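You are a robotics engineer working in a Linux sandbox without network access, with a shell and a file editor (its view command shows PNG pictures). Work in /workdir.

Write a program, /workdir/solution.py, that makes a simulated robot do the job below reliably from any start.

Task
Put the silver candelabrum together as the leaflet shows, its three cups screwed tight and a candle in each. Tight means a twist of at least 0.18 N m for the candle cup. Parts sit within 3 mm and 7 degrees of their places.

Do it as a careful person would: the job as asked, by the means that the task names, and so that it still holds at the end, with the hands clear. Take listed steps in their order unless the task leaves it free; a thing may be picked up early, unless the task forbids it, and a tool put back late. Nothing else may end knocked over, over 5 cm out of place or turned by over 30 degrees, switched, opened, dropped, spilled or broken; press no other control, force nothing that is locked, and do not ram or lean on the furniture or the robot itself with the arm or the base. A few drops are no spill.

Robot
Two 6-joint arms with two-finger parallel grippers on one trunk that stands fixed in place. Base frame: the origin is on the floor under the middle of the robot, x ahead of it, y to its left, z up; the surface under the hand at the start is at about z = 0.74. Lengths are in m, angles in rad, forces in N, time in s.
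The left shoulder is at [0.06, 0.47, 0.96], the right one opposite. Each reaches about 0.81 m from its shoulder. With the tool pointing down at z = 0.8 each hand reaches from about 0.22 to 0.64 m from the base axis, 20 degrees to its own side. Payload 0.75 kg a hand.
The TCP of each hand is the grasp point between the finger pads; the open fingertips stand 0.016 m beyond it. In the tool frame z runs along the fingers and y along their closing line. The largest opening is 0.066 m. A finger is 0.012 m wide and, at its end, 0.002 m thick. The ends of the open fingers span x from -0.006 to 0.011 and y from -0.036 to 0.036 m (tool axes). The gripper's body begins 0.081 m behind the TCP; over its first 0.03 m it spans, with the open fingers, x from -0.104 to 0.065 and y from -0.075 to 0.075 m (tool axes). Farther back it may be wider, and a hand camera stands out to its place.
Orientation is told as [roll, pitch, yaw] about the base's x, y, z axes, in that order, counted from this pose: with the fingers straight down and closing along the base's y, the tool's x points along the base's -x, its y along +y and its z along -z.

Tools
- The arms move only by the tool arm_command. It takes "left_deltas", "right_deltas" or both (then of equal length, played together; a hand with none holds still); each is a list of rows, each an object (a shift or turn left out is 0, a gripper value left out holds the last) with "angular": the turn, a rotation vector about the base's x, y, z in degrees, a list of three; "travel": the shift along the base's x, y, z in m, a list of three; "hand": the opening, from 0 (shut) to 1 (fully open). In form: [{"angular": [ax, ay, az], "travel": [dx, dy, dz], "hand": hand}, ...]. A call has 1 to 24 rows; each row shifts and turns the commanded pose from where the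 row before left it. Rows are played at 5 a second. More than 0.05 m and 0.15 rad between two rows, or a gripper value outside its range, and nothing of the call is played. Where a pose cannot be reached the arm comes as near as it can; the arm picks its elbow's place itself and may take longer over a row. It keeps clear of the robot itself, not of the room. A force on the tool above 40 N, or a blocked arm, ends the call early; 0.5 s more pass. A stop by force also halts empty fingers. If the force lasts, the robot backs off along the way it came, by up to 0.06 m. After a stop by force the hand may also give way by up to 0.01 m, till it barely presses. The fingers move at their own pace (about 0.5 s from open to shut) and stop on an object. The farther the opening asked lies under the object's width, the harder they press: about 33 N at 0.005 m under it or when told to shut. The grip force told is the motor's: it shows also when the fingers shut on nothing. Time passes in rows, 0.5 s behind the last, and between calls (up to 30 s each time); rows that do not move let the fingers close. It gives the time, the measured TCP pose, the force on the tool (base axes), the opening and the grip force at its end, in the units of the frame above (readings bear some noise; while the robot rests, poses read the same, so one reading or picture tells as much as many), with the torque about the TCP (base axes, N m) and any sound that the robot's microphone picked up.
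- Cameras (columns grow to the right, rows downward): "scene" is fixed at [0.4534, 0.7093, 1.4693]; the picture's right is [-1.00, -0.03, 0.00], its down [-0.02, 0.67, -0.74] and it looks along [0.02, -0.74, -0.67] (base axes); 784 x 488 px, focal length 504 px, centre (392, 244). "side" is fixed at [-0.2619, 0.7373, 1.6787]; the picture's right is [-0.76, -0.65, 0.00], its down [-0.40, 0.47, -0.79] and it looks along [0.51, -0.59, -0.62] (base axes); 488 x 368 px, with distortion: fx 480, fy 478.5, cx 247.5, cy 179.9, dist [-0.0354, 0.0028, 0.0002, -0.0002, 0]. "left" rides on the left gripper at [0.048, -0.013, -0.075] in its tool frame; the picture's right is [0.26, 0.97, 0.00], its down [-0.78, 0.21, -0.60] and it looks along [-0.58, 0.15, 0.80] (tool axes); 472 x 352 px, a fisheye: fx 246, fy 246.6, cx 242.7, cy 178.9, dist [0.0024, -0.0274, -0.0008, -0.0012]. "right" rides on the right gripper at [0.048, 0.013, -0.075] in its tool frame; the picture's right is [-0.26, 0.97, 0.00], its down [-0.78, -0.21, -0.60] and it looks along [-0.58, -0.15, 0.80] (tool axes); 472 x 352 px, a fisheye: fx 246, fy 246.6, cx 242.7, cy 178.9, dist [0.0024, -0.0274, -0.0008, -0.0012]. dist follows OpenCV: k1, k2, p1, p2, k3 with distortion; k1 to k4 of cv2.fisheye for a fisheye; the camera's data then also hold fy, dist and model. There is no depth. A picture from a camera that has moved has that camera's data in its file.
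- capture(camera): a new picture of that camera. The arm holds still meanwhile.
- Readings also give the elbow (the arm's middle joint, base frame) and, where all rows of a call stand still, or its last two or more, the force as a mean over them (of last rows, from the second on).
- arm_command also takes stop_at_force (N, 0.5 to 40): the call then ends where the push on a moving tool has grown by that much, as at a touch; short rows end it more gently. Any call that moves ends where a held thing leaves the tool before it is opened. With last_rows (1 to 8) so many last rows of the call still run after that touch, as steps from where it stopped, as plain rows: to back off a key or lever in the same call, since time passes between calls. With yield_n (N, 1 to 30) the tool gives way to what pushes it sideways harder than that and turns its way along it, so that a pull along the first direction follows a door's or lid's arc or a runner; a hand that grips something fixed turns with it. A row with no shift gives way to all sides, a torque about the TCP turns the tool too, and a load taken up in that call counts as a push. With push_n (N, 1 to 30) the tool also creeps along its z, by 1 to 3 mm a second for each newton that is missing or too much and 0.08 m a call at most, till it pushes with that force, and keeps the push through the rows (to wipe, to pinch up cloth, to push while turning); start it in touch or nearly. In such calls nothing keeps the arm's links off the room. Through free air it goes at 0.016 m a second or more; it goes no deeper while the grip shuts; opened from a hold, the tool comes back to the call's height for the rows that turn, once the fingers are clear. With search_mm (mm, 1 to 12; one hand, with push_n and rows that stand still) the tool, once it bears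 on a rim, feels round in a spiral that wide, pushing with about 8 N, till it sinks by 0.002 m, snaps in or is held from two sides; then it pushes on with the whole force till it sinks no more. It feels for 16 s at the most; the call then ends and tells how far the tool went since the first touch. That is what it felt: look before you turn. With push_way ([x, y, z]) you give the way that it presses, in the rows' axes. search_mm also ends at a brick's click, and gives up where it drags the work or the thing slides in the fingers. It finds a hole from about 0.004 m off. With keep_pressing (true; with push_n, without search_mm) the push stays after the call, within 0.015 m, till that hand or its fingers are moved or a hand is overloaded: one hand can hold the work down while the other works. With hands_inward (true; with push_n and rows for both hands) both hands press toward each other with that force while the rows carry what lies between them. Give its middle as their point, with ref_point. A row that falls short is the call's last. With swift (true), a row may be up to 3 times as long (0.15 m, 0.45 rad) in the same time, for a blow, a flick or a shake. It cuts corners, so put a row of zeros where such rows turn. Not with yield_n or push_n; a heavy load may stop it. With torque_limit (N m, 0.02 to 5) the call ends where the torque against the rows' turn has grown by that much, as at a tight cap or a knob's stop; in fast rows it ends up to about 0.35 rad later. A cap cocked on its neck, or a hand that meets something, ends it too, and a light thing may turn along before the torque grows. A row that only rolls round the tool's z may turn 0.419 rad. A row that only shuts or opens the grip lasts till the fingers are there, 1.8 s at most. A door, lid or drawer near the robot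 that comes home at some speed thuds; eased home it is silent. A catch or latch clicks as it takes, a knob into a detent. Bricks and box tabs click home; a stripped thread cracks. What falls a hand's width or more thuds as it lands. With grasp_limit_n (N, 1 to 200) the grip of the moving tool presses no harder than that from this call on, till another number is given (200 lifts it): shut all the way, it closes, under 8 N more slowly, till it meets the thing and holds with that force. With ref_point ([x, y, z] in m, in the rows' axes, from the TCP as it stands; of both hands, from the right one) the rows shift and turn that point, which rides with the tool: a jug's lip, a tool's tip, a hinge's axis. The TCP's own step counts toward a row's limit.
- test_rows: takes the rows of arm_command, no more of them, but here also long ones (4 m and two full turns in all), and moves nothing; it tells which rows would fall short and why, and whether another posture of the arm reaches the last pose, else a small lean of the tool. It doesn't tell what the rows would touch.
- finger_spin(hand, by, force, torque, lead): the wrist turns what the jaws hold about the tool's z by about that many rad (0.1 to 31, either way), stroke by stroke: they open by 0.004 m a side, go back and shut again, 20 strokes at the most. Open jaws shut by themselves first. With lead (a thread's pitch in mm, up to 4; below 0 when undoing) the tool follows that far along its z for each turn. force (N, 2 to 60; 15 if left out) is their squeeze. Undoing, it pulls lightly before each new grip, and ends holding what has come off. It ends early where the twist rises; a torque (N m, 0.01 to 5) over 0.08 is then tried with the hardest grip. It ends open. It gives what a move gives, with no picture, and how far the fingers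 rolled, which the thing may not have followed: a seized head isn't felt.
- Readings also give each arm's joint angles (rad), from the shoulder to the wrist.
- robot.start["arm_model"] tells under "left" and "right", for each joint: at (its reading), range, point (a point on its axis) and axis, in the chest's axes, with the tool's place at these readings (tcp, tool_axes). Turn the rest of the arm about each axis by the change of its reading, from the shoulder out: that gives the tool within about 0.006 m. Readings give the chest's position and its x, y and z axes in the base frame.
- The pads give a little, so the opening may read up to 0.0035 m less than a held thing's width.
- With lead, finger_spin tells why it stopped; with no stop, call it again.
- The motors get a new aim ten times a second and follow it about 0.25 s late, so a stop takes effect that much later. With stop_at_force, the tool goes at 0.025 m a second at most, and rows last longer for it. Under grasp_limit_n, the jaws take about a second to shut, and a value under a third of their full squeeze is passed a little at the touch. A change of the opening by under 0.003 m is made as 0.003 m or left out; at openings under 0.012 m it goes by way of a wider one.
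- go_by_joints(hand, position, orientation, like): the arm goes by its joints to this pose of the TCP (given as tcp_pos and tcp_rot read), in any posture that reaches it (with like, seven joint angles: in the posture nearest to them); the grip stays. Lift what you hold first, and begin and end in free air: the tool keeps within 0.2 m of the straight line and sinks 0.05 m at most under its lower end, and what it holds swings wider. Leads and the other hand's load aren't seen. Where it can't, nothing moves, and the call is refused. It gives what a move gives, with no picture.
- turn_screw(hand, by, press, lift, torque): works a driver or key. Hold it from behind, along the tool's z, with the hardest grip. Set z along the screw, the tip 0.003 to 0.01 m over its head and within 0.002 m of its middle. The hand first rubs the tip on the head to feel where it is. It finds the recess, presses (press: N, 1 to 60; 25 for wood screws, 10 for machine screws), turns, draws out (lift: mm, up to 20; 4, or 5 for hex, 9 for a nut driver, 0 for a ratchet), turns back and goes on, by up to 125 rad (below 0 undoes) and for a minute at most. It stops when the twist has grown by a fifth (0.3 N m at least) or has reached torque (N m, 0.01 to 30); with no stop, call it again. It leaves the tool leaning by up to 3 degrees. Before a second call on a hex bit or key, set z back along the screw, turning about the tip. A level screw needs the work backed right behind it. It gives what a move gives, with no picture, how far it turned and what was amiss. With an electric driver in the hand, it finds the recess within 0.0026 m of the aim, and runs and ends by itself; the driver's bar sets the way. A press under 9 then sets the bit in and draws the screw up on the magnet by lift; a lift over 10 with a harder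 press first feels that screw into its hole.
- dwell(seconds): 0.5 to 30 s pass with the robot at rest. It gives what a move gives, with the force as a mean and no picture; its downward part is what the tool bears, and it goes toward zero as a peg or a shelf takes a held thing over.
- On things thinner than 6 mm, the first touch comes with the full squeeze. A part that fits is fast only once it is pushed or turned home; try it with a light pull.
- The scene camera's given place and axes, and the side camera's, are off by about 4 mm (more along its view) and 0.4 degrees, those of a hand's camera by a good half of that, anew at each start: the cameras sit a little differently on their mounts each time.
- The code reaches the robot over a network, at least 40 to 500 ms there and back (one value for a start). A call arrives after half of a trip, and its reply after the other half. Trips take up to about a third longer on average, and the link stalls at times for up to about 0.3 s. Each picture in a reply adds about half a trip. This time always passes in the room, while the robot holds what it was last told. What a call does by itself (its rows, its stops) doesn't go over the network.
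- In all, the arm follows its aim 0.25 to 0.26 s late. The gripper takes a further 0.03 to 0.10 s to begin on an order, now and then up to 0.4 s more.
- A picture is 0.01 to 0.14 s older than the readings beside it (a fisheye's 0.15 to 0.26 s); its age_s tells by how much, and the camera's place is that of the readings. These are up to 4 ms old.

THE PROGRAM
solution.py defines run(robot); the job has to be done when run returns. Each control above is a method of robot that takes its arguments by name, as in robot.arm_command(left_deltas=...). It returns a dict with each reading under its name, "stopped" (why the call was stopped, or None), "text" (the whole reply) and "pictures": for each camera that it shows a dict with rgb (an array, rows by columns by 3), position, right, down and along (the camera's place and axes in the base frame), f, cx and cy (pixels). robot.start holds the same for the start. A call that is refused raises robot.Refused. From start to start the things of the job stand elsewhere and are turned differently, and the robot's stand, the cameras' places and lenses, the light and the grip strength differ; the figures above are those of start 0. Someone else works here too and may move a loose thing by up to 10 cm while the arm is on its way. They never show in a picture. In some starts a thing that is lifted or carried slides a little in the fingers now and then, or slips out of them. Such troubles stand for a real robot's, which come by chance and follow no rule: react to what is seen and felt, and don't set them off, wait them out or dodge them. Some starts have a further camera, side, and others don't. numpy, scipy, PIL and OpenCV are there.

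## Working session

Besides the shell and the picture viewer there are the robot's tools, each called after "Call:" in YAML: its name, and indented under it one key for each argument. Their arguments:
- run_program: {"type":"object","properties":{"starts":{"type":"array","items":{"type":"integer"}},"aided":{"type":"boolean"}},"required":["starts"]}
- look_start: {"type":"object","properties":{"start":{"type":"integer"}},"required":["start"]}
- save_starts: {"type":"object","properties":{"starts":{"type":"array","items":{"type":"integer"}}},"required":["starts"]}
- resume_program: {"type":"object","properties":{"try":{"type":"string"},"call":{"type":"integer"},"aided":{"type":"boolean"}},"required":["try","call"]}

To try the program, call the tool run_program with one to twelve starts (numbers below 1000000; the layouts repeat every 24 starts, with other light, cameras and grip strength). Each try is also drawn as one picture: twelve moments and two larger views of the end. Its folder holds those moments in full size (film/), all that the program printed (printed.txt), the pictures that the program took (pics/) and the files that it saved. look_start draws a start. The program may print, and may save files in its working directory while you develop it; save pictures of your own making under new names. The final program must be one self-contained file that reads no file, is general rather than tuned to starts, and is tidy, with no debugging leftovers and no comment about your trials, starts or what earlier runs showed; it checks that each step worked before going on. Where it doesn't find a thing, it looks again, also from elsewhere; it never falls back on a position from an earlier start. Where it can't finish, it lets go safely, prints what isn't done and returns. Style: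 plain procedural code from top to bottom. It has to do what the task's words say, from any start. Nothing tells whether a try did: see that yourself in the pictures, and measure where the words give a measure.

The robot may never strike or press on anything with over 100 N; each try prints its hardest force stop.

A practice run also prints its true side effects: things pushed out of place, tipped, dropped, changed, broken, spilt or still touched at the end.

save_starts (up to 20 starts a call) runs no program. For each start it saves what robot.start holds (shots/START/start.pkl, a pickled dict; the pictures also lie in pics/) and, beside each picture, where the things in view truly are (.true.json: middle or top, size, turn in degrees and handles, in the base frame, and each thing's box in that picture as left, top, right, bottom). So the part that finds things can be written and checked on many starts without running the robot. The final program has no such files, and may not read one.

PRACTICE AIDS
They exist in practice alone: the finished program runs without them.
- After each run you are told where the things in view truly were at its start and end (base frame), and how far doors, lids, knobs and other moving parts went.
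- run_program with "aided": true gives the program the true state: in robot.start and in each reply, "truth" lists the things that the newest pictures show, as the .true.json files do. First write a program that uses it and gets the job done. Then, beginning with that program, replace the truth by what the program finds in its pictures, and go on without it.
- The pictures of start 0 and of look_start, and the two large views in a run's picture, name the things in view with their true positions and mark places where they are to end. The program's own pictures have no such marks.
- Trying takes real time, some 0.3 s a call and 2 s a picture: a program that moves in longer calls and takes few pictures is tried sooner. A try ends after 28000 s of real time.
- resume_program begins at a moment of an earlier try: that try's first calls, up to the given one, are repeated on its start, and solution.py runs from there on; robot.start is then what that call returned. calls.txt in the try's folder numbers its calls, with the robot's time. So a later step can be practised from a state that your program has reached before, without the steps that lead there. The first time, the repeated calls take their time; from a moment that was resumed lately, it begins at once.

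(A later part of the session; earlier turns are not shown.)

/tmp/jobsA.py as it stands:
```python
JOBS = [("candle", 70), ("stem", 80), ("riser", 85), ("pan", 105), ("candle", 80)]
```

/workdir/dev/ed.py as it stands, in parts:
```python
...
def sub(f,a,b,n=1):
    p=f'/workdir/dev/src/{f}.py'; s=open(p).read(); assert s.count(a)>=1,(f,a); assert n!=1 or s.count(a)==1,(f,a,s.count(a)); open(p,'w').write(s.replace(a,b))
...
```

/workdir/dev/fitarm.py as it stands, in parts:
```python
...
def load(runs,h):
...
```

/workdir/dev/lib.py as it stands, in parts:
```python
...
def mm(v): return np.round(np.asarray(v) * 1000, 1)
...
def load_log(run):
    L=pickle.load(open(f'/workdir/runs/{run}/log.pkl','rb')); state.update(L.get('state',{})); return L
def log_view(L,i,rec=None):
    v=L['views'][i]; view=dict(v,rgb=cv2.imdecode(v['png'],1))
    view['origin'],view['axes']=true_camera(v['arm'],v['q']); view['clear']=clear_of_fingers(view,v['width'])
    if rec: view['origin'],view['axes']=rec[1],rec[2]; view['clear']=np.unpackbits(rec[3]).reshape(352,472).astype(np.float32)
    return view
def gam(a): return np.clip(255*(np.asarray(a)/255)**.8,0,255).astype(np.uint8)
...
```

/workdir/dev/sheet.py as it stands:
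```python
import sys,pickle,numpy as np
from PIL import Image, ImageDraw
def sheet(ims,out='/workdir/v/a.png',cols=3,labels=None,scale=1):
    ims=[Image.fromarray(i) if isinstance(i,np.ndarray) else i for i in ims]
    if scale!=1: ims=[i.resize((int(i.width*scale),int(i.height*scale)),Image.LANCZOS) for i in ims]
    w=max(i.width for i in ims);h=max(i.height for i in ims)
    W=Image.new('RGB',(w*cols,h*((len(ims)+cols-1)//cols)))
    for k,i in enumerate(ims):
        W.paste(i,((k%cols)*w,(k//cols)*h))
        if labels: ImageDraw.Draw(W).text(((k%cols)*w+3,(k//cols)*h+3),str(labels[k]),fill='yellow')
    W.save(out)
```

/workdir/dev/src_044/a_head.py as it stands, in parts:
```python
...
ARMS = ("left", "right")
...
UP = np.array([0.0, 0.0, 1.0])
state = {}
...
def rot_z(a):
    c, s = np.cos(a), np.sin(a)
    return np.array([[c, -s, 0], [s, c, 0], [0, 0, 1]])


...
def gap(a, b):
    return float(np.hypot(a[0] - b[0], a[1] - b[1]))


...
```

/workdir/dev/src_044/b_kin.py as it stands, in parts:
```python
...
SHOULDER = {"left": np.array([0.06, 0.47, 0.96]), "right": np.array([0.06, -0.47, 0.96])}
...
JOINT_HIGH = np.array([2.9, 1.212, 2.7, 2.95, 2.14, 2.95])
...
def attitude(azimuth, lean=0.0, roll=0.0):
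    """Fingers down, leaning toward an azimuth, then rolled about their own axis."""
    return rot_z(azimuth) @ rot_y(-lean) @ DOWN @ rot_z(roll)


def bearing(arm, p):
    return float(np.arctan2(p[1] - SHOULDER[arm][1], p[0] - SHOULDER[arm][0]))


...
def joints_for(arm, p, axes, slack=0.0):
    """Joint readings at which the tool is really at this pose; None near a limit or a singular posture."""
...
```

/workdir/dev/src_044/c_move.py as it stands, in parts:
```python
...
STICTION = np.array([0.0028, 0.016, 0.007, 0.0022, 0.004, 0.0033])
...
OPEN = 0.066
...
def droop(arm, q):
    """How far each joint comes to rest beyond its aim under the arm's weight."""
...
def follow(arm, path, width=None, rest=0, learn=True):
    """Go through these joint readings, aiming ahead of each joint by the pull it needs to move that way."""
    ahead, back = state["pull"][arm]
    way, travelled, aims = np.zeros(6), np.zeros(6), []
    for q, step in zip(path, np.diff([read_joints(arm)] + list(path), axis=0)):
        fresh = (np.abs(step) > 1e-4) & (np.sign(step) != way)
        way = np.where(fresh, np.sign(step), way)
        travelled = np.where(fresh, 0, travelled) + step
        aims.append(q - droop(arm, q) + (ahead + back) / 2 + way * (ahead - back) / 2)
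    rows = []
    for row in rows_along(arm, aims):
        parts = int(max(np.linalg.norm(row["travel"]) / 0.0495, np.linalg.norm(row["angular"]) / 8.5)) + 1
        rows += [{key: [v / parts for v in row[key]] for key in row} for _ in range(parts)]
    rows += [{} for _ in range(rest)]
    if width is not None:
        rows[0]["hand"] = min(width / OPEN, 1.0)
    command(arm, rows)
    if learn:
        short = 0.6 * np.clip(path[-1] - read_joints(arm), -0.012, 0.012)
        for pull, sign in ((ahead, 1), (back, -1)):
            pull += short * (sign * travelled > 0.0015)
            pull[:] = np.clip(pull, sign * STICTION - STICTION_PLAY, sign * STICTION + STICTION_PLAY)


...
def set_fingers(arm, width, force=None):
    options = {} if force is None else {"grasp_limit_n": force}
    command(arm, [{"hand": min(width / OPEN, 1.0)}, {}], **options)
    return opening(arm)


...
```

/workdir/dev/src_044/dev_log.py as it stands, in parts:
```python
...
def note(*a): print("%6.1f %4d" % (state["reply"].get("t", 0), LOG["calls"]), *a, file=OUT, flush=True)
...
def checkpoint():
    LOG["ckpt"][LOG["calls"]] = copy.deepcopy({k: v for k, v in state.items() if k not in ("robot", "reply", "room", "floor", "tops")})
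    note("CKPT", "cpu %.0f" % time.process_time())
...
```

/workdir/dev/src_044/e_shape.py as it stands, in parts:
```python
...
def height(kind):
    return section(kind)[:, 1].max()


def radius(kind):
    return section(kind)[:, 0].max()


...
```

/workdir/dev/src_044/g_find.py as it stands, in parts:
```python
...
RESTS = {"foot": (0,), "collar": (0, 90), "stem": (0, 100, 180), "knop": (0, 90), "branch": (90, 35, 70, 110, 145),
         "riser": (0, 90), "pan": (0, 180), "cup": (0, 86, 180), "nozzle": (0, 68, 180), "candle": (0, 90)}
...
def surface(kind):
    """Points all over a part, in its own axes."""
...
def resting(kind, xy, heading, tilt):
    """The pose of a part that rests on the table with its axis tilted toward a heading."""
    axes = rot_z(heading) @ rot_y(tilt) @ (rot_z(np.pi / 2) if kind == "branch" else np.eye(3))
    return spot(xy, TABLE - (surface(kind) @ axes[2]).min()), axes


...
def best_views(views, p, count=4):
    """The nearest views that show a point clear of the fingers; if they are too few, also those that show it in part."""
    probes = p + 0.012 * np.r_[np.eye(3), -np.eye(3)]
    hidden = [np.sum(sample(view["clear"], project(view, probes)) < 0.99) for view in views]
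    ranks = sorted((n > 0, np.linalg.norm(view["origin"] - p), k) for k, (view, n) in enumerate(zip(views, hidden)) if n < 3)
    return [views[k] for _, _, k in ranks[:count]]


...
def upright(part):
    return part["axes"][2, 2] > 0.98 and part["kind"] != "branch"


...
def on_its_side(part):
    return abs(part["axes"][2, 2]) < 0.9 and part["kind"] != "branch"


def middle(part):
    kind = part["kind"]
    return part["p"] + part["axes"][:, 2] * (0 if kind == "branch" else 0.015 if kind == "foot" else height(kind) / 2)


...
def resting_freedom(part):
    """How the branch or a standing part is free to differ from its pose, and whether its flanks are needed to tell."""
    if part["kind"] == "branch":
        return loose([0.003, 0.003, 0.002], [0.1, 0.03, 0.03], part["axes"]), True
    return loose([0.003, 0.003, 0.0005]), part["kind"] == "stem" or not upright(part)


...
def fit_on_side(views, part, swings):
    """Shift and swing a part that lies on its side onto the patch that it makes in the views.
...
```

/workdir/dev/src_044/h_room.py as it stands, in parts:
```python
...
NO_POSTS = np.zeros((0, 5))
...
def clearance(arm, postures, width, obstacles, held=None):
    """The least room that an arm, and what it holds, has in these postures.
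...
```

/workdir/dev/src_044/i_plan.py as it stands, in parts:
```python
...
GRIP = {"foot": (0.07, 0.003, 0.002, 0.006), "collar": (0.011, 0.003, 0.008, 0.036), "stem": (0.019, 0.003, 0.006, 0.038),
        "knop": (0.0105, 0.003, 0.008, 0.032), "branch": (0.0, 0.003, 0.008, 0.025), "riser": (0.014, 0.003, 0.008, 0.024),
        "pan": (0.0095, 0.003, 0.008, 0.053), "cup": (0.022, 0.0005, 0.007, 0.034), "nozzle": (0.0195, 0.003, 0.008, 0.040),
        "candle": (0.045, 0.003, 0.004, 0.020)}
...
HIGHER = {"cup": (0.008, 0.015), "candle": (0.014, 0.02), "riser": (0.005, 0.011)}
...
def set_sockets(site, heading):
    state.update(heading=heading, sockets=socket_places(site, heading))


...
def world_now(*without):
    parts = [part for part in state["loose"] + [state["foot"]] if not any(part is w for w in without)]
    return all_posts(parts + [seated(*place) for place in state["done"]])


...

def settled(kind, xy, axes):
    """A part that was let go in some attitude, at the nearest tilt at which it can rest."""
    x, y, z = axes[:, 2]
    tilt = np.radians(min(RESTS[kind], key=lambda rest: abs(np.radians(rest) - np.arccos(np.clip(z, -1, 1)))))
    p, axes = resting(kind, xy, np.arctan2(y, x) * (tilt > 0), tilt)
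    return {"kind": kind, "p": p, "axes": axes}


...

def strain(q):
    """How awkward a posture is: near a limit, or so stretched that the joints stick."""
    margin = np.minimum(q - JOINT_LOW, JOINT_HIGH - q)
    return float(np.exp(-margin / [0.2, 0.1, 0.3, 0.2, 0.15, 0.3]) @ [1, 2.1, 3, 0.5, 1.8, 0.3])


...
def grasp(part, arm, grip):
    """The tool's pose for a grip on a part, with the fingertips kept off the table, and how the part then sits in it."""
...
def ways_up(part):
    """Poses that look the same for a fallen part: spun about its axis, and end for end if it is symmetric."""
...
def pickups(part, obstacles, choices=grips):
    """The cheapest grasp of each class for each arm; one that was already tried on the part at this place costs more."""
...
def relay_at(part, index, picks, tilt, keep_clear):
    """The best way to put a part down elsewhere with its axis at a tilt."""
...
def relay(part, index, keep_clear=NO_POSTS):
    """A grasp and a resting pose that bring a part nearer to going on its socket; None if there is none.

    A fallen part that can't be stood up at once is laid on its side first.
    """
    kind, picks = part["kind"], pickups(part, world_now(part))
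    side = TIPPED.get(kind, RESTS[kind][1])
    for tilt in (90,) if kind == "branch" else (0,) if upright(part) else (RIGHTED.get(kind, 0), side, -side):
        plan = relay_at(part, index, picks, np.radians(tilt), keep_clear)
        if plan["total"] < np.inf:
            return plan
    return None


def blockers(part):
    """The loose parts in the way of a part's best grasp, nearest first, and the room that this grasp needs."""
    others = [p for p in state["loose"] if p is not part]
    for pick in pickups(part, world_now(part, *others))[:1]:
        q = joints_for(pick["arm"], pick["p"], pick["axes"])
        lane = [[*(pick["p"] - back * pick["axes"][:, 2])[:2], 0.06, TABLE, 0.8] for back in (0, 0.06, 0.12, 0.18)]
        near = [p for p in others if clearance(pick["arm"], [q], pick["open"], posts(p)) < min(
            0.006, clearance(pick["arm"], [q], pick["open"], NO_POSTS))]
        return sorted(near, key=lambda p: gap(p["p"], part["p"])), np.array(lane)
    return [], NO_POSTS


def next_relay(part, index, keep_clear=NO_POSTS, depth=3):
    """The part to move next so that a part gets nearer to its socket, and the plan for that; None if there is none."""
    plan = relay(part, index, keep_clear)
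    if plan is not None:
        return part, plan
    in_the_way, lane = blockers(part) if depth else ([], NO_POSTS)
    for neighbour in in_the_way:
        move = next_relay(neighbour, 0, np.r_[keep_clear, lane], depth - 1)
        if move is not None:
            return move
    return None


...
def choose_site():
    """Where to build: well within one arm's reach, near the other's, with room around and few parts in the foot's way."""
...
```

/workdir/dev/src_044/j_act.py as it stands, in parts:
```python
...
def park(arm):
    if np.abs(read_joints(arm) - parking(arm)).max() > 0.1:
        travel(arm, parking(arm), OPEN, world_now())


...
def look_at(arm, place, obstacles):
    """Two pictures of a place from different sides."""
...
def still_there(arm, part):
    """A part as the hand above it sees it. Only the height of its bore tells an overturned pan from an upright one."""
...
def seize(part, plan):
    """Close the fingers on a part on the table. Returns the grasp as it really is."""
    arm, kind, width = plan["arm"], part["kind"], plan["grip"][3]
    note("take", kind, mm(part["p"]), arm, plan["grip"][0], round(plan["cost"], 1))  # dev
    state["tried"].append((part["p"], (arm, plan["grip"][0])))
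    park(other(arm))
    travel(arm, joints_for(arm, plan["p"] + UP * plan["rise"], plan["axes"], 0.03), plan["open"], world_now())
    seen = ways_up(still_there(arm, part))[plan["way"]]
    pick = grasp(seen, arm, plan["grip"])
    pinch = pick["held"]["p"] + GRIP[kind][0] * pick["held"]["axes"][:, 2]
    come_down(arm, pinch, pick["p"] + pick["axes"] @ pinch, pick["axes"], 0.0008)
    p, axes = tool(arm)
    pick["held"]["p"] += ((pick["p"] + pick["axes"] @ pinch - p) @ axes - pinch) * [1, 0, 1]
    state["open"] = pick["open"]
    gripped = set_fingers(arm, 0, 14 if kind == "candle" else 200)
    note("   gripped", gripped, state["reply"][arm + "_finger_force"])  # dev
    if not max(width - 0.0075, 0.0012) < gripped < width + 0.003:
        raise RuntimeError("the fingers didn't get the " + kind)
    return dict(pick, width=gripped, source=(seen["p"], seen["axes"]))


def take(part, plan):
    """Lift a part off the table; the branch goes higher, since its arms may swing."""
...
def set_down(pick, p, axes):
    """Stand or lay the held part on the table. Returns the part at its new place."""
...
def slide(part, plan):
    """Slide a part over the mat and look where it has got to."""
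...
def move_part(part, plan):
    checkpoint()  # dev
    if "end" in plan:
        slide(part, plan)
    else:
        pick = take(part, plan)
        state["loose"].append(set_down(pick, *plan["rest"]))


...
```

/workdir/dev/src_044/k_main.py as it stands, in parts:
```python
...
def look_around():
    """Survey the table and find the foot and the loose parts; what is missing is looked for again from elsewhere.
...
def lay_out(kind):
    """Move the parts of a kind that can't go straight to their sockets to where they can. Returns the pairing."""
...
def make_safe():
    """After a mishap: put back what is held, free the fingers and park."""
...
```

View /workdir/v/a.png

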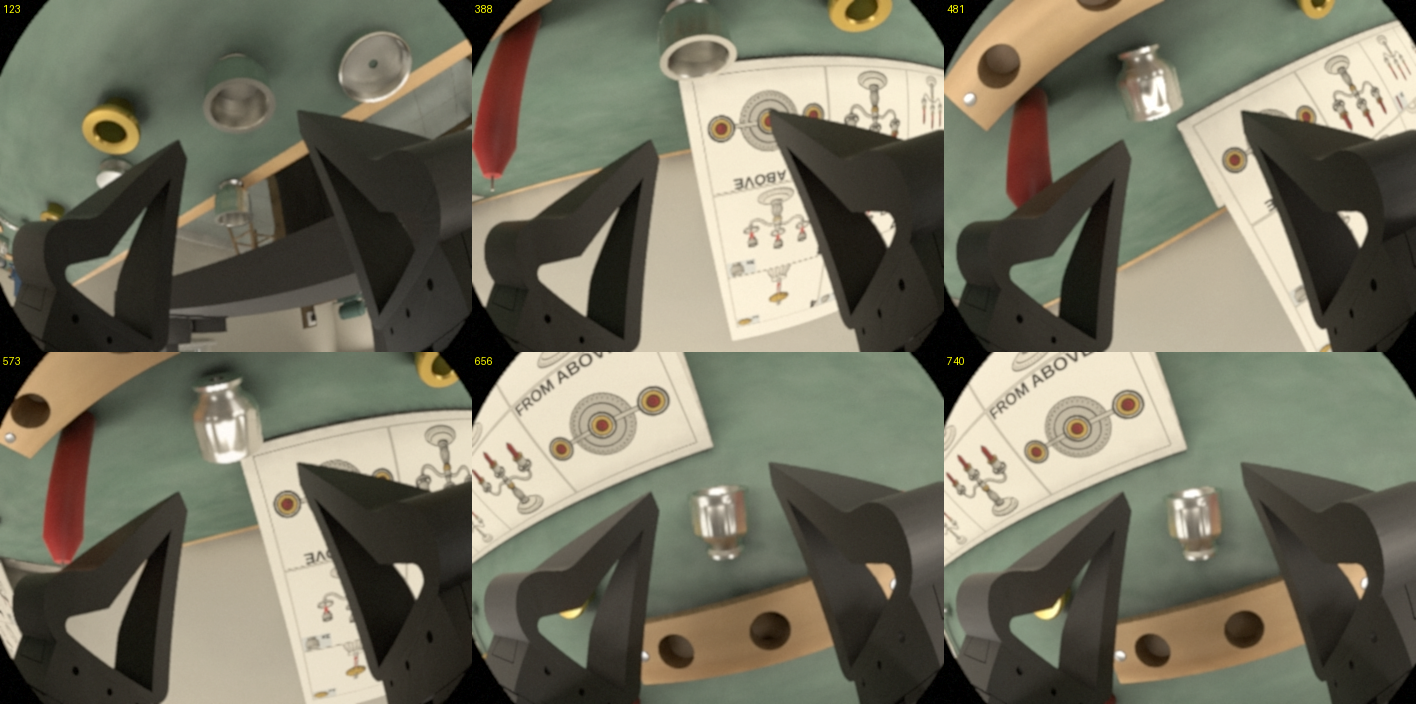

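```bash
cd /workdir && cat dev/ed.py | head -30 && cat > /tmp/p1.py <<'EOF'
exec(open('/workdir/dev/ed.py').read())
sub('i_plan','''def strain(q):''','''def far_grips(part):
    """Last ways to get a part at the end of the reach: however it lies, and a little short of its middle if need be."""
    kind, options = part["kind"], []
    if on_its_side(part):
        pinch = height(kind) / 2
    else:
        pinch = GRIP[kind][0] + (HIGHER.get(kind, (0.0, 0.003))[1] if upright(part) else 0.0)
    points = (surface(kind) - pinch * UP) @ part["axes"].T
    for arm, aside in itertools.product(ARMS, (0, -0.12, 0.12, -0.3, 0.3, -0.55, 0.55)):
        azimuth = bearing(arm, part["p"]) + aside
        along, across, _ = (points @ rot_z(azimuth)).T
        low, high = across[along < 0.01].min(), across[along < 0.01].max()
        for lean, short in itertools.product(range(28, 59, 3), (0, 0.2, 0.4, 0.6)) if high - low < 0.056 else ():
            axes = attitude(azimuth, np.radians(lean))
            offset = rot_z(azimuth) @ [short * radius(kind), -(low + high) / 2, 0] + (GRIP[kind][0] - pinch) * part["axes"][:, 2]
            options.append((("far", lean), part["axes"].T @ axes, [0.003, 0, 0.0115] + offset @ axes, high - low, 25 * short))
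    return options


def strain(q):''')
sub('i_plan','''    A fallen part that can't be stood up at once is laid on its side first.
    """''','''    A fallen part that can't be stood up at once is laid on its side first.
    """''')
sub('i_plan','''def blockers(part):
    """The loose parts in the way of a part's best grasp, nearest first, and the room that this grasp needs."""
    others = [p for p in state["loose"] if p is not part]
    for pick in pickups(part, world_now(part, *others))[:1]:''','''def fetch(part, index, keep_clear):
    """A grasp and a resting pose that bring a part nearer just as it lies; None if there is none."""
    if part["kind"] == "branch":
        return None
    picks = pickups(part, world_now(part), far_grips)
    plan = relay_at(part, index, picks, np.radians(tilt_at_rest(part["kind"], part["axes"])), keep_clear)
    return plan if plan["total"] < np.inf else None


def blockers(part, choices):
    """The loose parts in the way of a part's best grasp, nearest first, and the room that this grasp needs."""
    others = [p for p in state["loose"] if p is not part]
    for pick in pickups(part, world_now(part, *others), choices)[:1]:''')
sub('i_plan','''    plan = relay(part, index, keep_clear)
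    if plan is not None:
        return part, plan
    in_the_way, lane = blockers(part) if depth else ([], NO_POSTS)
    for neighbour in in_the_way:
        move = next_relay(neighbour, 0, np.r_[keep_clear, lane], depth - 1)
        if move is not None:
            return move
    return None''','''    far = part["kind"] != "branch" and min(gap(part["p"], SHOULDER[arm]) for arm in ARMS) > 0.6
    for how, choices in ((relay, grips), (fetch, far_grips))[:1 + far]:
        plan = how(part, index, keep_clear)
        if plan is not None:
            return part, plan
        in_the_way, lane = blockers(part, choices) if depth else ([], NO_POSTS)
        for neighbour in in_the_way:
            move = next_relay(neighbour, 0, np.r_[keep_clear, lane], depth - 1)
            if move is not None:
                return move
    return None''')
sub('i_plan','''    if part["kind"] == "branch":
        return None
    picks = pickups(part, world_now(part), far_grips)''','''    picks = pickups(part, world_now(part), far_grips)''')
sub('i_plan','''def settled(kind, xy, axes):
    """A part that was let go in some attitude, at the nearest tilt at which it can rest."""
    x, y, z = axes[:, 2]
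    tilt = np.radians(min(RESTS[kind], key=lambda rest: abs(np.radians(rest) - np.arccos(np.clip(z, -1, 1)))))
    p, axes = resting(kind, xy, np.arctan2(y, x) * (tilt > 0), tilt)''','''def tilt_at_rest(kind, axes):
    """The tilt at which a part can rest that is nearest to an attitude."""
    return min(np.radians(RESTS[kind]), key=lambda rest: abs(rest - np.arccos(np.clip(axes[2, 2], -1, 1))))


def settled(kind, xy, axes):
    """A part that was let go in some attitude."""
    tilt = tilt_at_rest(kind, axes)
    p, axes = resting(kind, xy, np.arctan2(axes[1, 2], axes[0, 2]) * (tilt > 0), tilt)''')
sub('i_plan','np.radians(tilt_at_rest(part["kind"], part["axes"]))','tilt_at_rest(part["kind"], part["axes"])')
EOF
python /tmp/p1.py; cat > /tmp/r5.py <<'EOF'
exec(open('/workdir/dev/pics.py').read())
import time
for run,kind in (('044_start156','nozzle'),('044_start141','cup')):
    state.update(pickle.load(open(f'/tmp/st_{run}.pkl','rb')))
    part=[p for p in state['loose'] if p['kind']==kind and p['p'][0]>0.6][0]
    t=time.time()
    print('pickups',[(k['arm'],k['grip'][0],round(k['cost'],1),k['grip'][4],mm(k['grip'][3])) for k in pickups(part,world_now(part),far_grips)],time.time()-t)
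    print('free',[(k['arm'],k['grip'][0],round(k['cost'],1),k['grip'][4]) for k in pickups(part,NO_POSTS,far_grips)])
    t=time.time(); m=next_relay(part,1); print(m and (m[0]['kind'],m[1]['grip'][0],m[1]['total'],m[1]['rest'],joints_for(m[1]['arm'],m[1]['p'],m[1]['axes'])),time.time()-t)
EOF
python /tmp/r5.py
```

```text
import re
def sub(f,a,b,n=1):
    p=f'/workdir/dev/src/{f}.py'; s=open(p).read(); assert s.count(a)>=1,(f,a); assert n!=1 or s.count(a)==1,(f,a,s.count(a)); open(p,'w').write(s.replace(a,b))
def subfun(f,name,b):
    p=f'/workdir/dev/src/{f}.py'; s=open(p).read()
    i=s.index('def %s('%name); j=re.search(r'\n\n\n|\Z',s[i:]).start()+i
    if not b.strip(): open(p,'w').write(s[:i]+s[j+3:]); return
    open(p,'w').write(s[:i]+b.strip('\n')+(s[j:] if j<len(s) else '\n'))
pickups [] 0.13548970222473145
free [('right', ('far', 55), np.float64(20.1), 15.0), ('right', ('far', 58), np.float64(21.1), 15.0), ('right', ('far', 46), np.float64(21.4), 15.0)]
None 0.44741201400756836
pickups [('right', ('far', 37), np.float64(2.0), 0, np.float64(38.8)), ('right', ('far', 34), np.float64(2.2), 0, np.float64(38.8)), ('right', ('far', 40), np.float64(2.4), 0, np.float64(41.5)), ('right', ('far', 46), np.float64(3.0), 0, np.float64(45.2)), ('right', ('far', 49), np.float64(3.0), 0, np.float64(45.2)), ('right', ('far', 31), np.float64(3.0), 0, np.float64(38.8)), ('right', ('far', 43), np.float64(3.1), 0, np.float64(41.5)), ('right', ('far', 52), np.float64(3.3), 0, np.float64(45.2)), ('right', ('far', 55), np.float64(3.6), 0, np.float64(45.2)), ('right', ('far', 28), np.float64(13.3), 10.0, np.float64(38.8))] 0.6540448665618896
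free [('right', ('far', 37), np.float64(2.0), 0), ('right', ('far', 34), np.float64(2.2), 0), ('right', ('far', 40), np.float64(2.4), 0), ('right', ('far', 46), np.float64(3.0), 0), ('right', ('far', 49), np.float64(3.0), 0), ('right', ('far', 31), np.float64(3.0), 0), ('right', ('far', 43), np.float64(3.1), 0), ('right', ('far', 52), np.float64(3.3), 0), ('right', ('far', 55), np.float64(3.6), 0), ('right', ('far', 28), np.float64(13.3), 10.0)]
('cup', ('far', 49), np.float64(7.343905173109162), (array([ 0.34  , -0.25  ,  0.7554]), array([[ 0.0604,  0.5   ,  0.8639],
       [-0.0349,  0.866 , -0.4988],
       [-0.9976,  0.    ,  0.0698]])), array([ 0.2708,  1.1644,  0.8436,  0.8981,  0.6944, -1.3702])) 4.614416837692261
```

```bash
cd /workdir && cat > /tmp/r5.py <<'EOF'
exec(open('/workdir/dev/pics.py').read())
import time
run,kind='044_start156','nozzle'
for nd in (12,0):
    state.update(pickle.load(open(f'/tmp/st_{run}.pkl','rb')))
    state['done']=state['done'][:nd]
    part=[p for p in state['loose'] if p['kind']==kind and p['p'][0]>0.6][0]
    others=[p for p in state['loose'] if p is not part]
    print('pickups',[(k['arm'],k['grip'][0],round(k['cost'],1),k['grip'][4],mm(k['grip'][3])) for k in pickups(part,world_now(part,*others),far_grips)])
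    print('blockers',[(p['kind'],mm(p['p'])) for p in blockers(part,far_grips)[0]])
    t=time.time(); m=next_relay(part,1); print(m and (m[0]['kind'],m[1]['grip'][0],m[1]['total'],m[1]['rest'],joints_for(m[1]['arm'],m[1]['p'],m[1]['axes'])),time.time()-t)
for g in far_grips(part):
    k=grasp(part,'right',g); q=joints_for('right',k['p'],k['axes'],0.1)
    if q is not None and g[4]<=10 and q[1]<1.25 and abs(q[3])<0.3: print(g[0],g[4],q, mm(k['p']), round(1000*clearance('right',[q],k['open'],NO_POSTS),1))
EOF
python /tmp/r5.py
```

```text
pickups []
blockers []
None 0.40822601318359375
pickups [('right', ('far', 55), np.float64(20.1), 15.0, np.float64(40.0)), ('right', ('far', 58), np.float64(21.1), 15.0, np.float64(40.0)), ('right', ('far', 46), np.float64(21.4), 15.0, np.float64(40.0))]
blockers [('candle', array([555.3, -22. , 740.4]))]
('candle', ('full', 35), np.float64(2.301222133695221), (array([ 0.53, -0.4 ,  0.74]), array([[ 0.5  , -0.866,  0.   ],
       [ 0.866,  0.5  ,  0.   ],
       [ 0.   ,  0.   ,  1.   ]])), array([ 0.7717,  0.9775,  1.0222, -0.2688,  0.5926,  0.4474])) 4.495152950286865
('far', 46) 10.0 [0.6547 1.2399 0.6377 0.0027 0.4905 0.0071] [638.9 -19.1 772.1] 3.6
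('far', 49) 5.0 [0.6547 1.233  0.6802 0.0031 0.4026 0.0067] [641.6 -17.  771.8] -5.9
('far', 49) 10.0 [0.6547 1.2073 0.7335 0.0031 0.375  0.0067] [638.5 -19.5 771.8] -5.9
('far', 52) 0 [0.6546 1.2324 0.7114 0.0038 0.3196 0.0061] [644.4 -14.9 771.4] -12.4
('far', 52) 5.0 [0.6546 1.2082 0.7617 0.0038 0.2935 0.006 ] [641.2 -17.3 771.4] -12.4
('far', 52) 10.0 [0.6546 1.1861 0.8079 0.0039 0.2694 0.006 ] [638.1 -19.8 771.4] -12.4
('far', 55) 0 [0.6545 1.2141 0.7813 0.0051 0.2156 0.0047] [644.  -15.2 771. ] -17.5
('far', 55) 5.0 [0.6545 1.1928 0.826  0.0053 0.1922 0.0045] [640.9 -17.6 771. ] -17.5
('far', 55) 10.0 [0.6545 1.1731 0.8677 0.0056 0.1702 0.0042] [637.7 -20.1 771. ] -17.5
('far', 49) 5.0 [ 0.6876  1.2431  0.6595 -0.2863  0.4341  0.3735] [640.9 -15.9 771.8] -5.9
('far', 49) 5.0 [ 0.6218  1.2435  0.6583  0.2916  0.4354 -0.3591] [642.5 -18.  771.8] -5.9
```

```bash
cd /workdir && cat > /tmp/p2.py <<'EOF'
exec(open('/workdir/dev/ed.py').read())
sub('i_plan','(0, -0.12, 0.12, -0.3, 0.3, -0.55, 0.55)','(0, -0.07, 0.07, -0.15, 0.15, -0.3, 0.3, -0.55, 0.55)')
sub('i_plan','range(28, 59, 3), (0, 0.2, 0.4, 0.6)','range(28, 59, 2), (0, 0.15, 0.3, 0.45, 0.6)')
sub('c_move','''        aims.append(q - droop(arm, q) + (ahead + back) / 2 + way * (ahead - back) / 2)
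''','''        aims.append(q - droop(arm, q) + (ahead + back) / 2 + way * (ahead - back) / 2)
        aims[-1][1] = min(aims[-1][1], JOINT_HIGH[1] - 0.002)
''')
sub('j_act','''    arm, kind, width = plan["arm"], part["kind"], plan["grip"][3]
''','''    arm, kind, width, far = plan["arm"], part["kind"], plan["grip"][3], plan["grip"][0][0] == "far"
''')
sub('j_act','''    pick = grasp(seen, arm, plan["grip"])
    pinch''','''    pick = grasp(seen, arm, plan["grip"])
    if on_its_side(seen) and (far or joints_for(arm, pick["p"], pick["axes"]) is None):
        pick = grasp(dict(planned, p=planned["p"] + middle(seen) - middle(planned)), arm, plan["grip"])
    pinch''')
sub('j_act','''    seen = ways_up(still_there(arm, part))[plan["way"]]
''','''    planned, seen = (ways_up(version)[plan["way"]] for version in (part, still_there(arm, part)))
''')
sub('j_act','''    gripped = set_fingers(arm, 0, 14 if kind == "candle" else 200)
''','''    gripped = set_fingers(arm, 0, 14 if kind == "candle" or far and upright(part) else 200)
''')
sub('j_act','''    if not max(width - 0.0075, 0.0012) < gripped < width + 0.003:''','''    if not (0.012 if far else max(width - 0.0075, 0.0012)) < gripped < width + (0.008 if far else 0.003):''')
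sub('j_act','''    checkpoint()  # dev
    if "end" in plan:
        slide(part, plan)
    else:
        pick = take(part, plan)
        state["loose"].append(set_down(pick, *plan["rest"]))
''','''    """Slide or carry a part. One that was taken however it lay has turned in the fingers, so it is looked at anew."""
    checkpoint()  # dev
    if "end" in plan:
        slide(part, plan)
        return
    part = set_down(take(part, plan), *plan["rest"])
    state["loose"].append(part)
    if plan["grip"][0][0] == "far" and on_its_side(part):
        part.update(fit_on_side(look_at(plan["arm"], middle(part), world_now()), part, np.radians(np.arange(0, 360, 10))))
        note("   lies", mm(part["p"]), part["axes"][:, 2], part["share"])  # dev
''')
EOF
python /tmp/p2.py; python /tmp/r5.py | head -8; cat dev/e31.py | head -60; cat dev/ex.sh; cat dev/src/dev_log.py; awk '$1>=150 && $1<=197' runs/044_start141/calls.txt | awk '{printf "%s:%s:%s ", $1,$2,substr($4,1,3)}'
```

```text
pickups []
blockers []
None 0.8157172203063965
pickups [('right', ('far', 56), np.float64(20.1), 15.0, np.float64(40.0)), ('right', ('far', 54), np.float64(20.1), 15.0, np.float64(40.0)), ('right', ('far', 58), np.float64(21.1), 15.0, np.float64(40.0)), ('right', ('far', 46), np.float64(21.4), 15.0, np.float64(40.0)), ('right', ('far', 48), np.float64(28.0), 15.0, np.float64(40.0))]
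blockers [('candle', array([555.3, -22. , 740.4]))]
('candle', ('full', 35), np.float64(2.301222133695221), (array([ 0.53, -0.4 ,  0.74]), array([[ 0.5  , -0.866,  0.   ],
       [ 0.866,  0.5  ,  0.   ],
       [ 0.   ,  0.   ,  1.   ]])), array([ 0.7717,  0.9775,  1.0222, -0.2688,  0.5926,  0.4474])) 10.103785037994385
def fresh(robot):
    state.clear()
    state.update(robot=robot, reply=robot.start, aim={}, mat={}, error={arm: np.zeros(17) for arm in ARMS},
                 pull={arm: np.array([STICTION, -STICTION]) for arm in ARMS}, holding=None, open=OPEN,
                 done=[], unsure=None, tight=set(), doubted=[], tried=[], corrected=[])
def tilts(): note("TILTS", [(p["kind"], mm(middle(p))[:2].tolist(), round(float(p["axes"][2, 2]), 2), round(p.get("share", 0), 2)) for p in state["loose"] if not upright(p)])
def tumble(kind, tilt):
    options = []
    for part in [p for p in state["loose"] if p["kind"] == kind and upright(p)]:
        now = world_now(part)
        for pick in [k for k in pickups(part, now) if k["grip"][0] == (("full", 45) if tilt < 106 else ("tips", 55))]:
            for cost, place in free_spots(kind, pick["arm"], pick["arm"], now)[:5]:
                for h, r in itertools.product(HEADINGS, (0,)):
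                    axes = attitude(h, np.radians(pick["grip"][0][1] - tilt)); p = place + UP * (0.07 if tilt > 92 else 0.045)
                    if floor_room(place[None]).min() > 0.06 and place[0] > 0.42:
                        options.append((pick["cost"] + cost + judge(pick["arm"], p, axes, pick["open"], now, 0.03), part, pick, p, axes))
    if not options or min(o[0] for o in options) == np.inf: return note("no tumble", kind)
    _, part, plan, p, axes = min(options, key=lambda o: o[0])
    pick = take(part, plan)
    travel(pick["arm"], joints_for(pick["arm"], p, axes), pick["width"], world_now(), pick["held"])
    state["holding"] = None; set_fingers(pick["arm"], OPEN, 200); note("tumbled", kind, mm(p))
    state["loose"].append(dict(kind=kind, p=spot(p, TABLE), axes=np.eye(3), gone=1))
    rise_to(pick["arm"], p[2] + 0.08)
    state["loose"][-1]["axes"] = rot_y(np.pi / 2)
def go_on():
    complaints = []
    while len(complaints) < 10 and sum("missing" in complaint for complaint in complaints[-2:]) < 2:
        try:
            make_safe(); checkpoint(); look_around(); tilts()
            if not state["done"]: set_up_foot()
            assemble()
            for arm in ARMS: park(arm)
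            return
        except Exception as mishap:
            complaints.append(str(mishap)); print("Starting over:", mishap); note("MISHAP", traceback.format_exc())
def main(robot):
    fresh(robot)
    make_safe(); look_around(); choose_site()
    for kind, tilt in JOBS:
        try: tumble(kind, tilt)
        except Exception: note("MISHAP", traceback.format_exc()); make_safe()
    go_on()
cd /workdir; cat dev/src/[a-z]_*.py dev/src/dev_log.py "$@" > solution.py; python3 -m py_compile solution.py

import pickle, time, sys, traceback, copy
np.set_printoptions(precision=4, suppress=True, linewidth=200)
LOG = {"views": [], "fits": [], "ckpt": {}, "calls": 0}
OUT = open("out.txt", "w")
def note(*a): print("%6.1f %4d" % (state["reply"].get("t", 0), LOG["calls"]), *a, file=OUT, flush=True)
def mm(v): return np.round(np.asarray(v) * 1000, 1)
def logged(view):
    view["id"] = len(LOG["views"])
    LOG["views"].append(dict({k: view[k] for k in ("arm", "q", "lens")}, width=opening(view["arm"]), call=LOG["calls"], truth=state["reply"].get("truth"), png=cv2.imencode(".png", view["rgb"].astype(np.uint8))[1]))
    return view
def keep(views, kind, start, pose, share, count):
    LOG["fits"].append(dict(views=[(v["id"], v["origin"], v["axes"], np.packbits(v["clear"] > 0.5)) for v in views], kind=kind, start=start, pose=pose, share=share, count=count,
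                            who=[f.name for f in traceback.extract_stack()[-3:-1]], call=LOG["calls"]))
def checkpoint():
    LOG["ckpt"][LOG["calls"]] = copy.deepcopy({k: v for k, v in state.items() if k not in ("robot", "reply", "room", "floor", "tops")})
    note("CKPT", "cpu %.0f" % time.process_time())
def dump():
    LOG["state"] = {k: v for k, v in state.items() if k not in ("robot", "reply")}
    pickle.dump(LOG, open("log.pkl", "wb"))
class Counted:
    def __init__(self, robot): self.robot, self.start, self.Refused = robot, robot.start, robot.Refused
    def __getattr__(self, name):
        def call(**kw):
            LOG["calls"] += 1
            return getattr(self.robot, name)(**kw)
        return call
def restore(robot, folder, call):
    old = pickle.load(open("/workdir/runs/%s/log.pkl" % folder, "rb"))
    state.update(old["state"]); state.update(old["ckpt"][call]); state.update(robot=robot, reply=robot.start); LOG["calls"] = call
real_run = main = run
def run(robot):
    try: main(Counted(robot))
    except BaseException: note(traceback.format_exc()); print("CRASH")
    note("END", state.get("done") and len(state["done"]), state.get("tight"), "cpu %.0f" % time.process_time()); dump()
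150:355.9:arm 151:357.4:arm 152:358.4:arm 153:359.3:arm 154:360.7:arm 155:362.9:arm 156:368.8:arm 157:374.3:arm 158:376.5:arm 159:376.8:cap 160:378.2:arm 161:379.7:arm 162:381.3:arm 163:382.4:arm 164:383.8:arm 165:385.9:arm 166:404.9:arm 167:405.1:cap 168:406.8:arm 169:408.6:arm 170:410.3:arm 171:412.3:arm 172:414.8:arm 173:420.5:arm 174:420.7:cap 175:422.5:arm 176:424.1:arm 177:425.6:arm 178:426.8:arm 179:428.1:arm 180:430.6:arm 181:443.9:arm 182:445.9:arm 183:446.1:cap 184:447.6:arm 185:449.4:arm 186:451.1:arm 187:452.2:arm 188:454.1:arm 189:456.2:arm 190:459.2:arm 191:460.1:go_ 192:461.1:go_ 193:462.4:arm 194:464.4:arm 195:467.1:arm 196:471.7:arm 197:475.4:arm 
```

```bash
cd /workdir && cat > dev/e32.py <<'EOF'
def tilts(): note("TILTS", [(p["kind"], mm(middle(p))[:2].tolist(), round(float(p["axes"][2, 2]), 2), round(p.get("share", 0), 2)) for p in state["loose"] if not upright(p)])
def main(robot):
    state.clear()
    state.update(robot=robot, reply=robot.start, aim={}, mat={}, error={arm: np.zeros(17) for arm in ARMS},
                 pull={arm: np.array([STICTION, -STICTION]) for arm in ARMS}, holding=None, open=OPEN,
                 done=[], unsure=None, tight=set(), doubted=[], tried=[], corrected=[])
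    for attempt in range(3):
        try:
            make_safe(); checkpoint(); look_around(); tilts()
            choose_site(); set_sockets(state["foot"]["p"], state["heading"])
            for kind in KINDS:
                print(kind, [(mm(p["p"]), round(float(plan["total"]), 1)) for p, i, plan in lay_out(kind)])
            for arm in ARMS: park(arm)
            return
        except Exception as mishap:
            print("Starting over:", mishap); note("MISHAP", traceback.format_exc())
EOF
echo 'KINDS=("cup","nozzle")' > /tmp/jobsA.py; bash dev/ex.sh dev/e32.py /tmp/jobsA.py
```

```text
(no output)
```

Call:
resume_program:
  try: "044_start156"
  call: 522

```text
start 156: the program ran to its end; ended at 1890 s after 276 calls; force stops 1, the hardest at 40 N; side effects: pot ring r was pushed out of place; picture: runs/045_start156/film.png
truly, at the start (base frame, m): candelabrum foot middle [0.562, 0.117, 0.822], turned 7.0 degrees; reel collar middle [0.364, 0.027, 0.748], turned -178.0 degrees; fluted stem middle [0.533, 0.486, 0.764], turned 4.0 degrees; gilt knop middle [0.573, 0.237, 0.749], turned -63.0 degrees; silver branch middle [0.558, 0.266, 0.753], turned -6.0 degrees; plain riser middle [0.455, -0.008, 0.753], turned -41.0 degrees; drip pan middle [0.351, -0.28, 0.745], turned -82.0 degrees; gilt nozzle middle [0.407, 0.16, 0.751], turned -127.0 degrees; red candle middle [0.552, -0.026, 0.779], turned -152.0 degrees; drip pan middle [0.297, -0.176, 0.745], turned -157.0 degrees; gilt nozzle middle [0.391, -0.036, 0.751], turned 68.0 degrees; red candle middle [0.459, -0.312, 0.779], turned -166.0 degrees; drip pan middle [0.462, -0.208, 0.745], turned 94.0 degrees; gilt nozzle middle [0.644, -0.044, 0.751], turned 36.0 degrees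; red candle middle [0.63, -0.21, 0.779], turned 33.0 degrees; candle cup middle [0.663, -0.131, 0.758], turned -167.0 degrees
truly, at the end (base frame, m): candelabrum foot middle [0.38, -0.096, 0.822], turned 6.0 degrees; reel collar middle [0.364, 0.027, 0.748], turned -178.0 degrees; fluted stem middle [0.533, 0.486, 0.764], turned 4.0 degrees; gilt knop middle [0.573, 0.237, 0.749], turned -63.0 degrees; silver branch middle [0.558, 0.266, 0.753], turned -6.0 degrees; plain riser middle [0.536, -0.414, 0.753], turned 20.0 degrees; drip pan middle [0.351, -0.28, 0.745], turned -82.0 degrees; gilt nozzle middle [0.407, 0.16, 0.751], turned -127.0 degrees; red candle middle [0.552, -0.026, 0.779], turned -152.0 degrees; drip pan middle [0.625, -0.413, 0.745], turned 8.0 degrees; gilt nozzle middle [0.563, -0.335, 0.751], turned 55.0 degrees; red candle middle [0.459, -0.312, 0.779], turned -166.0 degrees; drip pan middle [0.375, -0.391, 0.745], turned -73.0 degrees; gilt nozzle middle [0.646, -0.015, 0.751], turned 83.0 degrees; red candle middle [0.632, -0.21, 0.779], turned 36.0 degrees; candle cup middle [0.417, -0.531, 0.757], turned -50.0 degrees
Starting over: the fingers didn't get the cup
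Starting over: stopped in row 7 (right hand): the force on the tool passed its limit at 40 N (the readings are from after the stop); the commanded pose is now the measured one
Starting over: the fingers didn't get the cup
```

```bash
cd /workdir && grep -v "calibrate\|^  File\|^    \|^$\|Traceback" runs/045_start156/out.txt | cut -c1-420
```

```text
1251.5    6 CKPT cpu 1
1387.4   74 found [('riser', [541.4, -411.2], 1.0, 0.79), ('collar', [366.9, 28.7], 1.0, 0.75), ('knop', [574.7, 239.7], 1.0, 0.81), ('cup', [479.8, -389.9], 1.0, 0.72), ('nozzle', [409.2, 162.0], 1.0, 0.75), ('candle', [554.8, -22.5], 1.0, 0.81), ('cup', [523.6, -243.1], 1.0, 0.67), ('stem', [534.0, 488.5], 1.0, 0.61), ('nozzle', [568.2, -331.5], 1.0, 0.75), ('candle', [463.9, -309.1], 1.0, 0.72), ('nozzle', [649.2,
1387.4   74 TILTS [('cup', [659.3, -132.6], 0.07, 0.52), ('branch', [560.0, 268.4], 0.01, 0.4)]
1387.4   74 CKPT cpu 66
1387.4   74 take cup [ 641.5 -131.1  755.4] right ('lying', 125) 4.8
1424.6   77    there [-13.5   9.1   0. ] 0.39
1433.8   83    down [-0.3  0.2  0.9]
1436.2   84    gripped 0.0207 33.2
RuntimeError: the fingers didn't get the cup
1452.6   90 CKPT cpu 66
1587.8  158 found [('riser', [541.6, -411.2], 1.0, 0.78), ('collar', [366.9, 28.7], 1.0, 0.75), ('cup', [479.9, -390.2], 1.0, 0.73), ('cup', [523.5, -242.9], 1.0, 0.69), ('nozzle', [568.2, -331.6], 1.0, 0.77), ('nozzle', [409.7, 162.1], 1.0, 0.72), ('candle', [554.7, -22.0], 1.0, 0.78), ('stem', [533.6, 488.5], 1.0, 0.58), ('knop', [574.8, 240.3], 1.0, 0.7), ('candle', [636.0, -206.0], 1.0, 0.71), ('candle', [464.1, 
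1587.8  158 TILTS [('cup', [661.3, -128.6], 0.07, 0.52), ('branch', [559.7, 267.7], 0.02, 0.37)]
1587.8  158 CKPT cpu 103
1587.8  158 take cup [ 643.5 -127.1  755.4] right ('lying', -130) 5.7
1626.1  161    there [ 2. -1.  0.] 0.47
1632.6  165    down [ 0.2  0.4 -0.3]
1634.0  166    gripped 0.0324 33.3
1636.4  167 set down cup [ 490.  -560.   755.4]
1644.0  170    hold [-2.2  0.   5.6] 13.8 0.23
1649.3  173    down [ 1.9  0.2 -0.4]
1655.5  176 CKPT cpu 113
1655.5  176 take cup [ 489.4 -560.5  755.4] right ('lying', -40) 0.7
1672.0  179    there [-22.   -6.4   0. ] 0.32
1687.7  188 right 7 {} stopped in row 7 (right hand): the force on the tool passed its limit at 40 N (the readings are from after the stop); the commanded pose is now the measured one []
RuntimeError: stopped in row 7 (right hand): the force on the tool passed its limit at 40 N (the readings are from after the stop); the commanded pose is now the measured one
1701.7  194 CKPT cpu 113
1837.1  262 found [('riser', [541.4, -411.4], 1.0, 0.81), ('collar', [366.9, 28.6], 1.0, 0.74), ('cup', [479.9, -390.0], 1.0, 0.74), ('knop', [574.8, 239.8], 1.0, 0.81), ('cup', [523.7, -242.9], 1.0, 0.7), ('candle', [554.5, -22.4], 1.0, 0.81), ('nozzle', [409.1, 162.0], 1.0, 0.73), ('nozzle', [568.2, -331.8], 1.0, 0.74), ('candle', [464.4, -309.7], 1.0, 0.74), ('stem', [533.6, 488.5], 1.0, 0.55), ('candle', [636.0, 
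1837.1  262 TILTS [('branch', [559.8, 268.0], 0.01, 0.4), ('cup', [475.3, -575.7], 0.07, 0.35)]
1837.1  262 CKPT cpu 180
1837.1  262 take cup [ 488.  -563.   755.4] right ('lying', -45) 0.6
1871.9  264    there [-22.   -6.4   0. ] 0.35
1888.0  275    down [ 0.1 -0.5  6. ]
1889.5  276    gripped 0.0 23.8
RuntimeError: the fingers didn't get the cup
1889.5  276 END [] set() cpu 180
```

View /workdir/runs/045_start156/film.png

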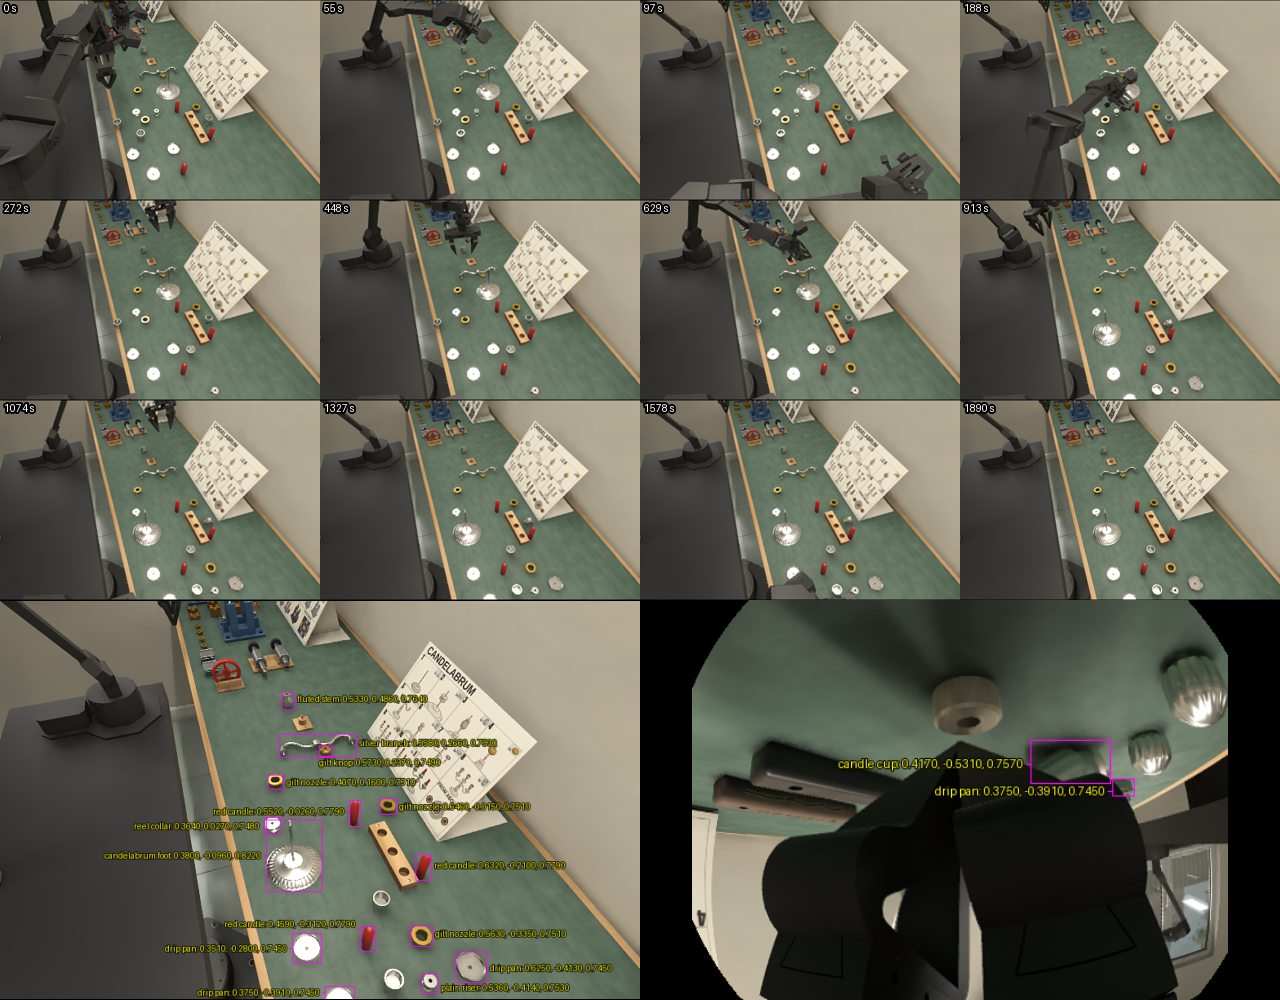

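```bash
cd /workdir && cat > /tmp/r6.py <<'EOF'
exec(open('/workdir/dev/lib.py').read())
L=load_log('045_start156')
ids=[i for i,v in enumerate(L['views']) if v['call'] in (76,77,160,161,169,170,178,179,263,264)]
print([(i,L['views'][i]['call']) for i in ids])
ims=[gam(log_view(L,i)['rgb']) for i in ids]
W=[log_view(L,i) for i,v in enumerate(L['views']) if 194<v['call']<=262]
ims.append(gam(best_views(W,np.array([.45,-.55,.75]),1)[0]['rgb']))
sheet(ims,cols=3)
EOF
python /tmp/r6.py
```

```text
[(32, 77), (65, 161), (66, 170), (67, 179), (100, 264)]
```

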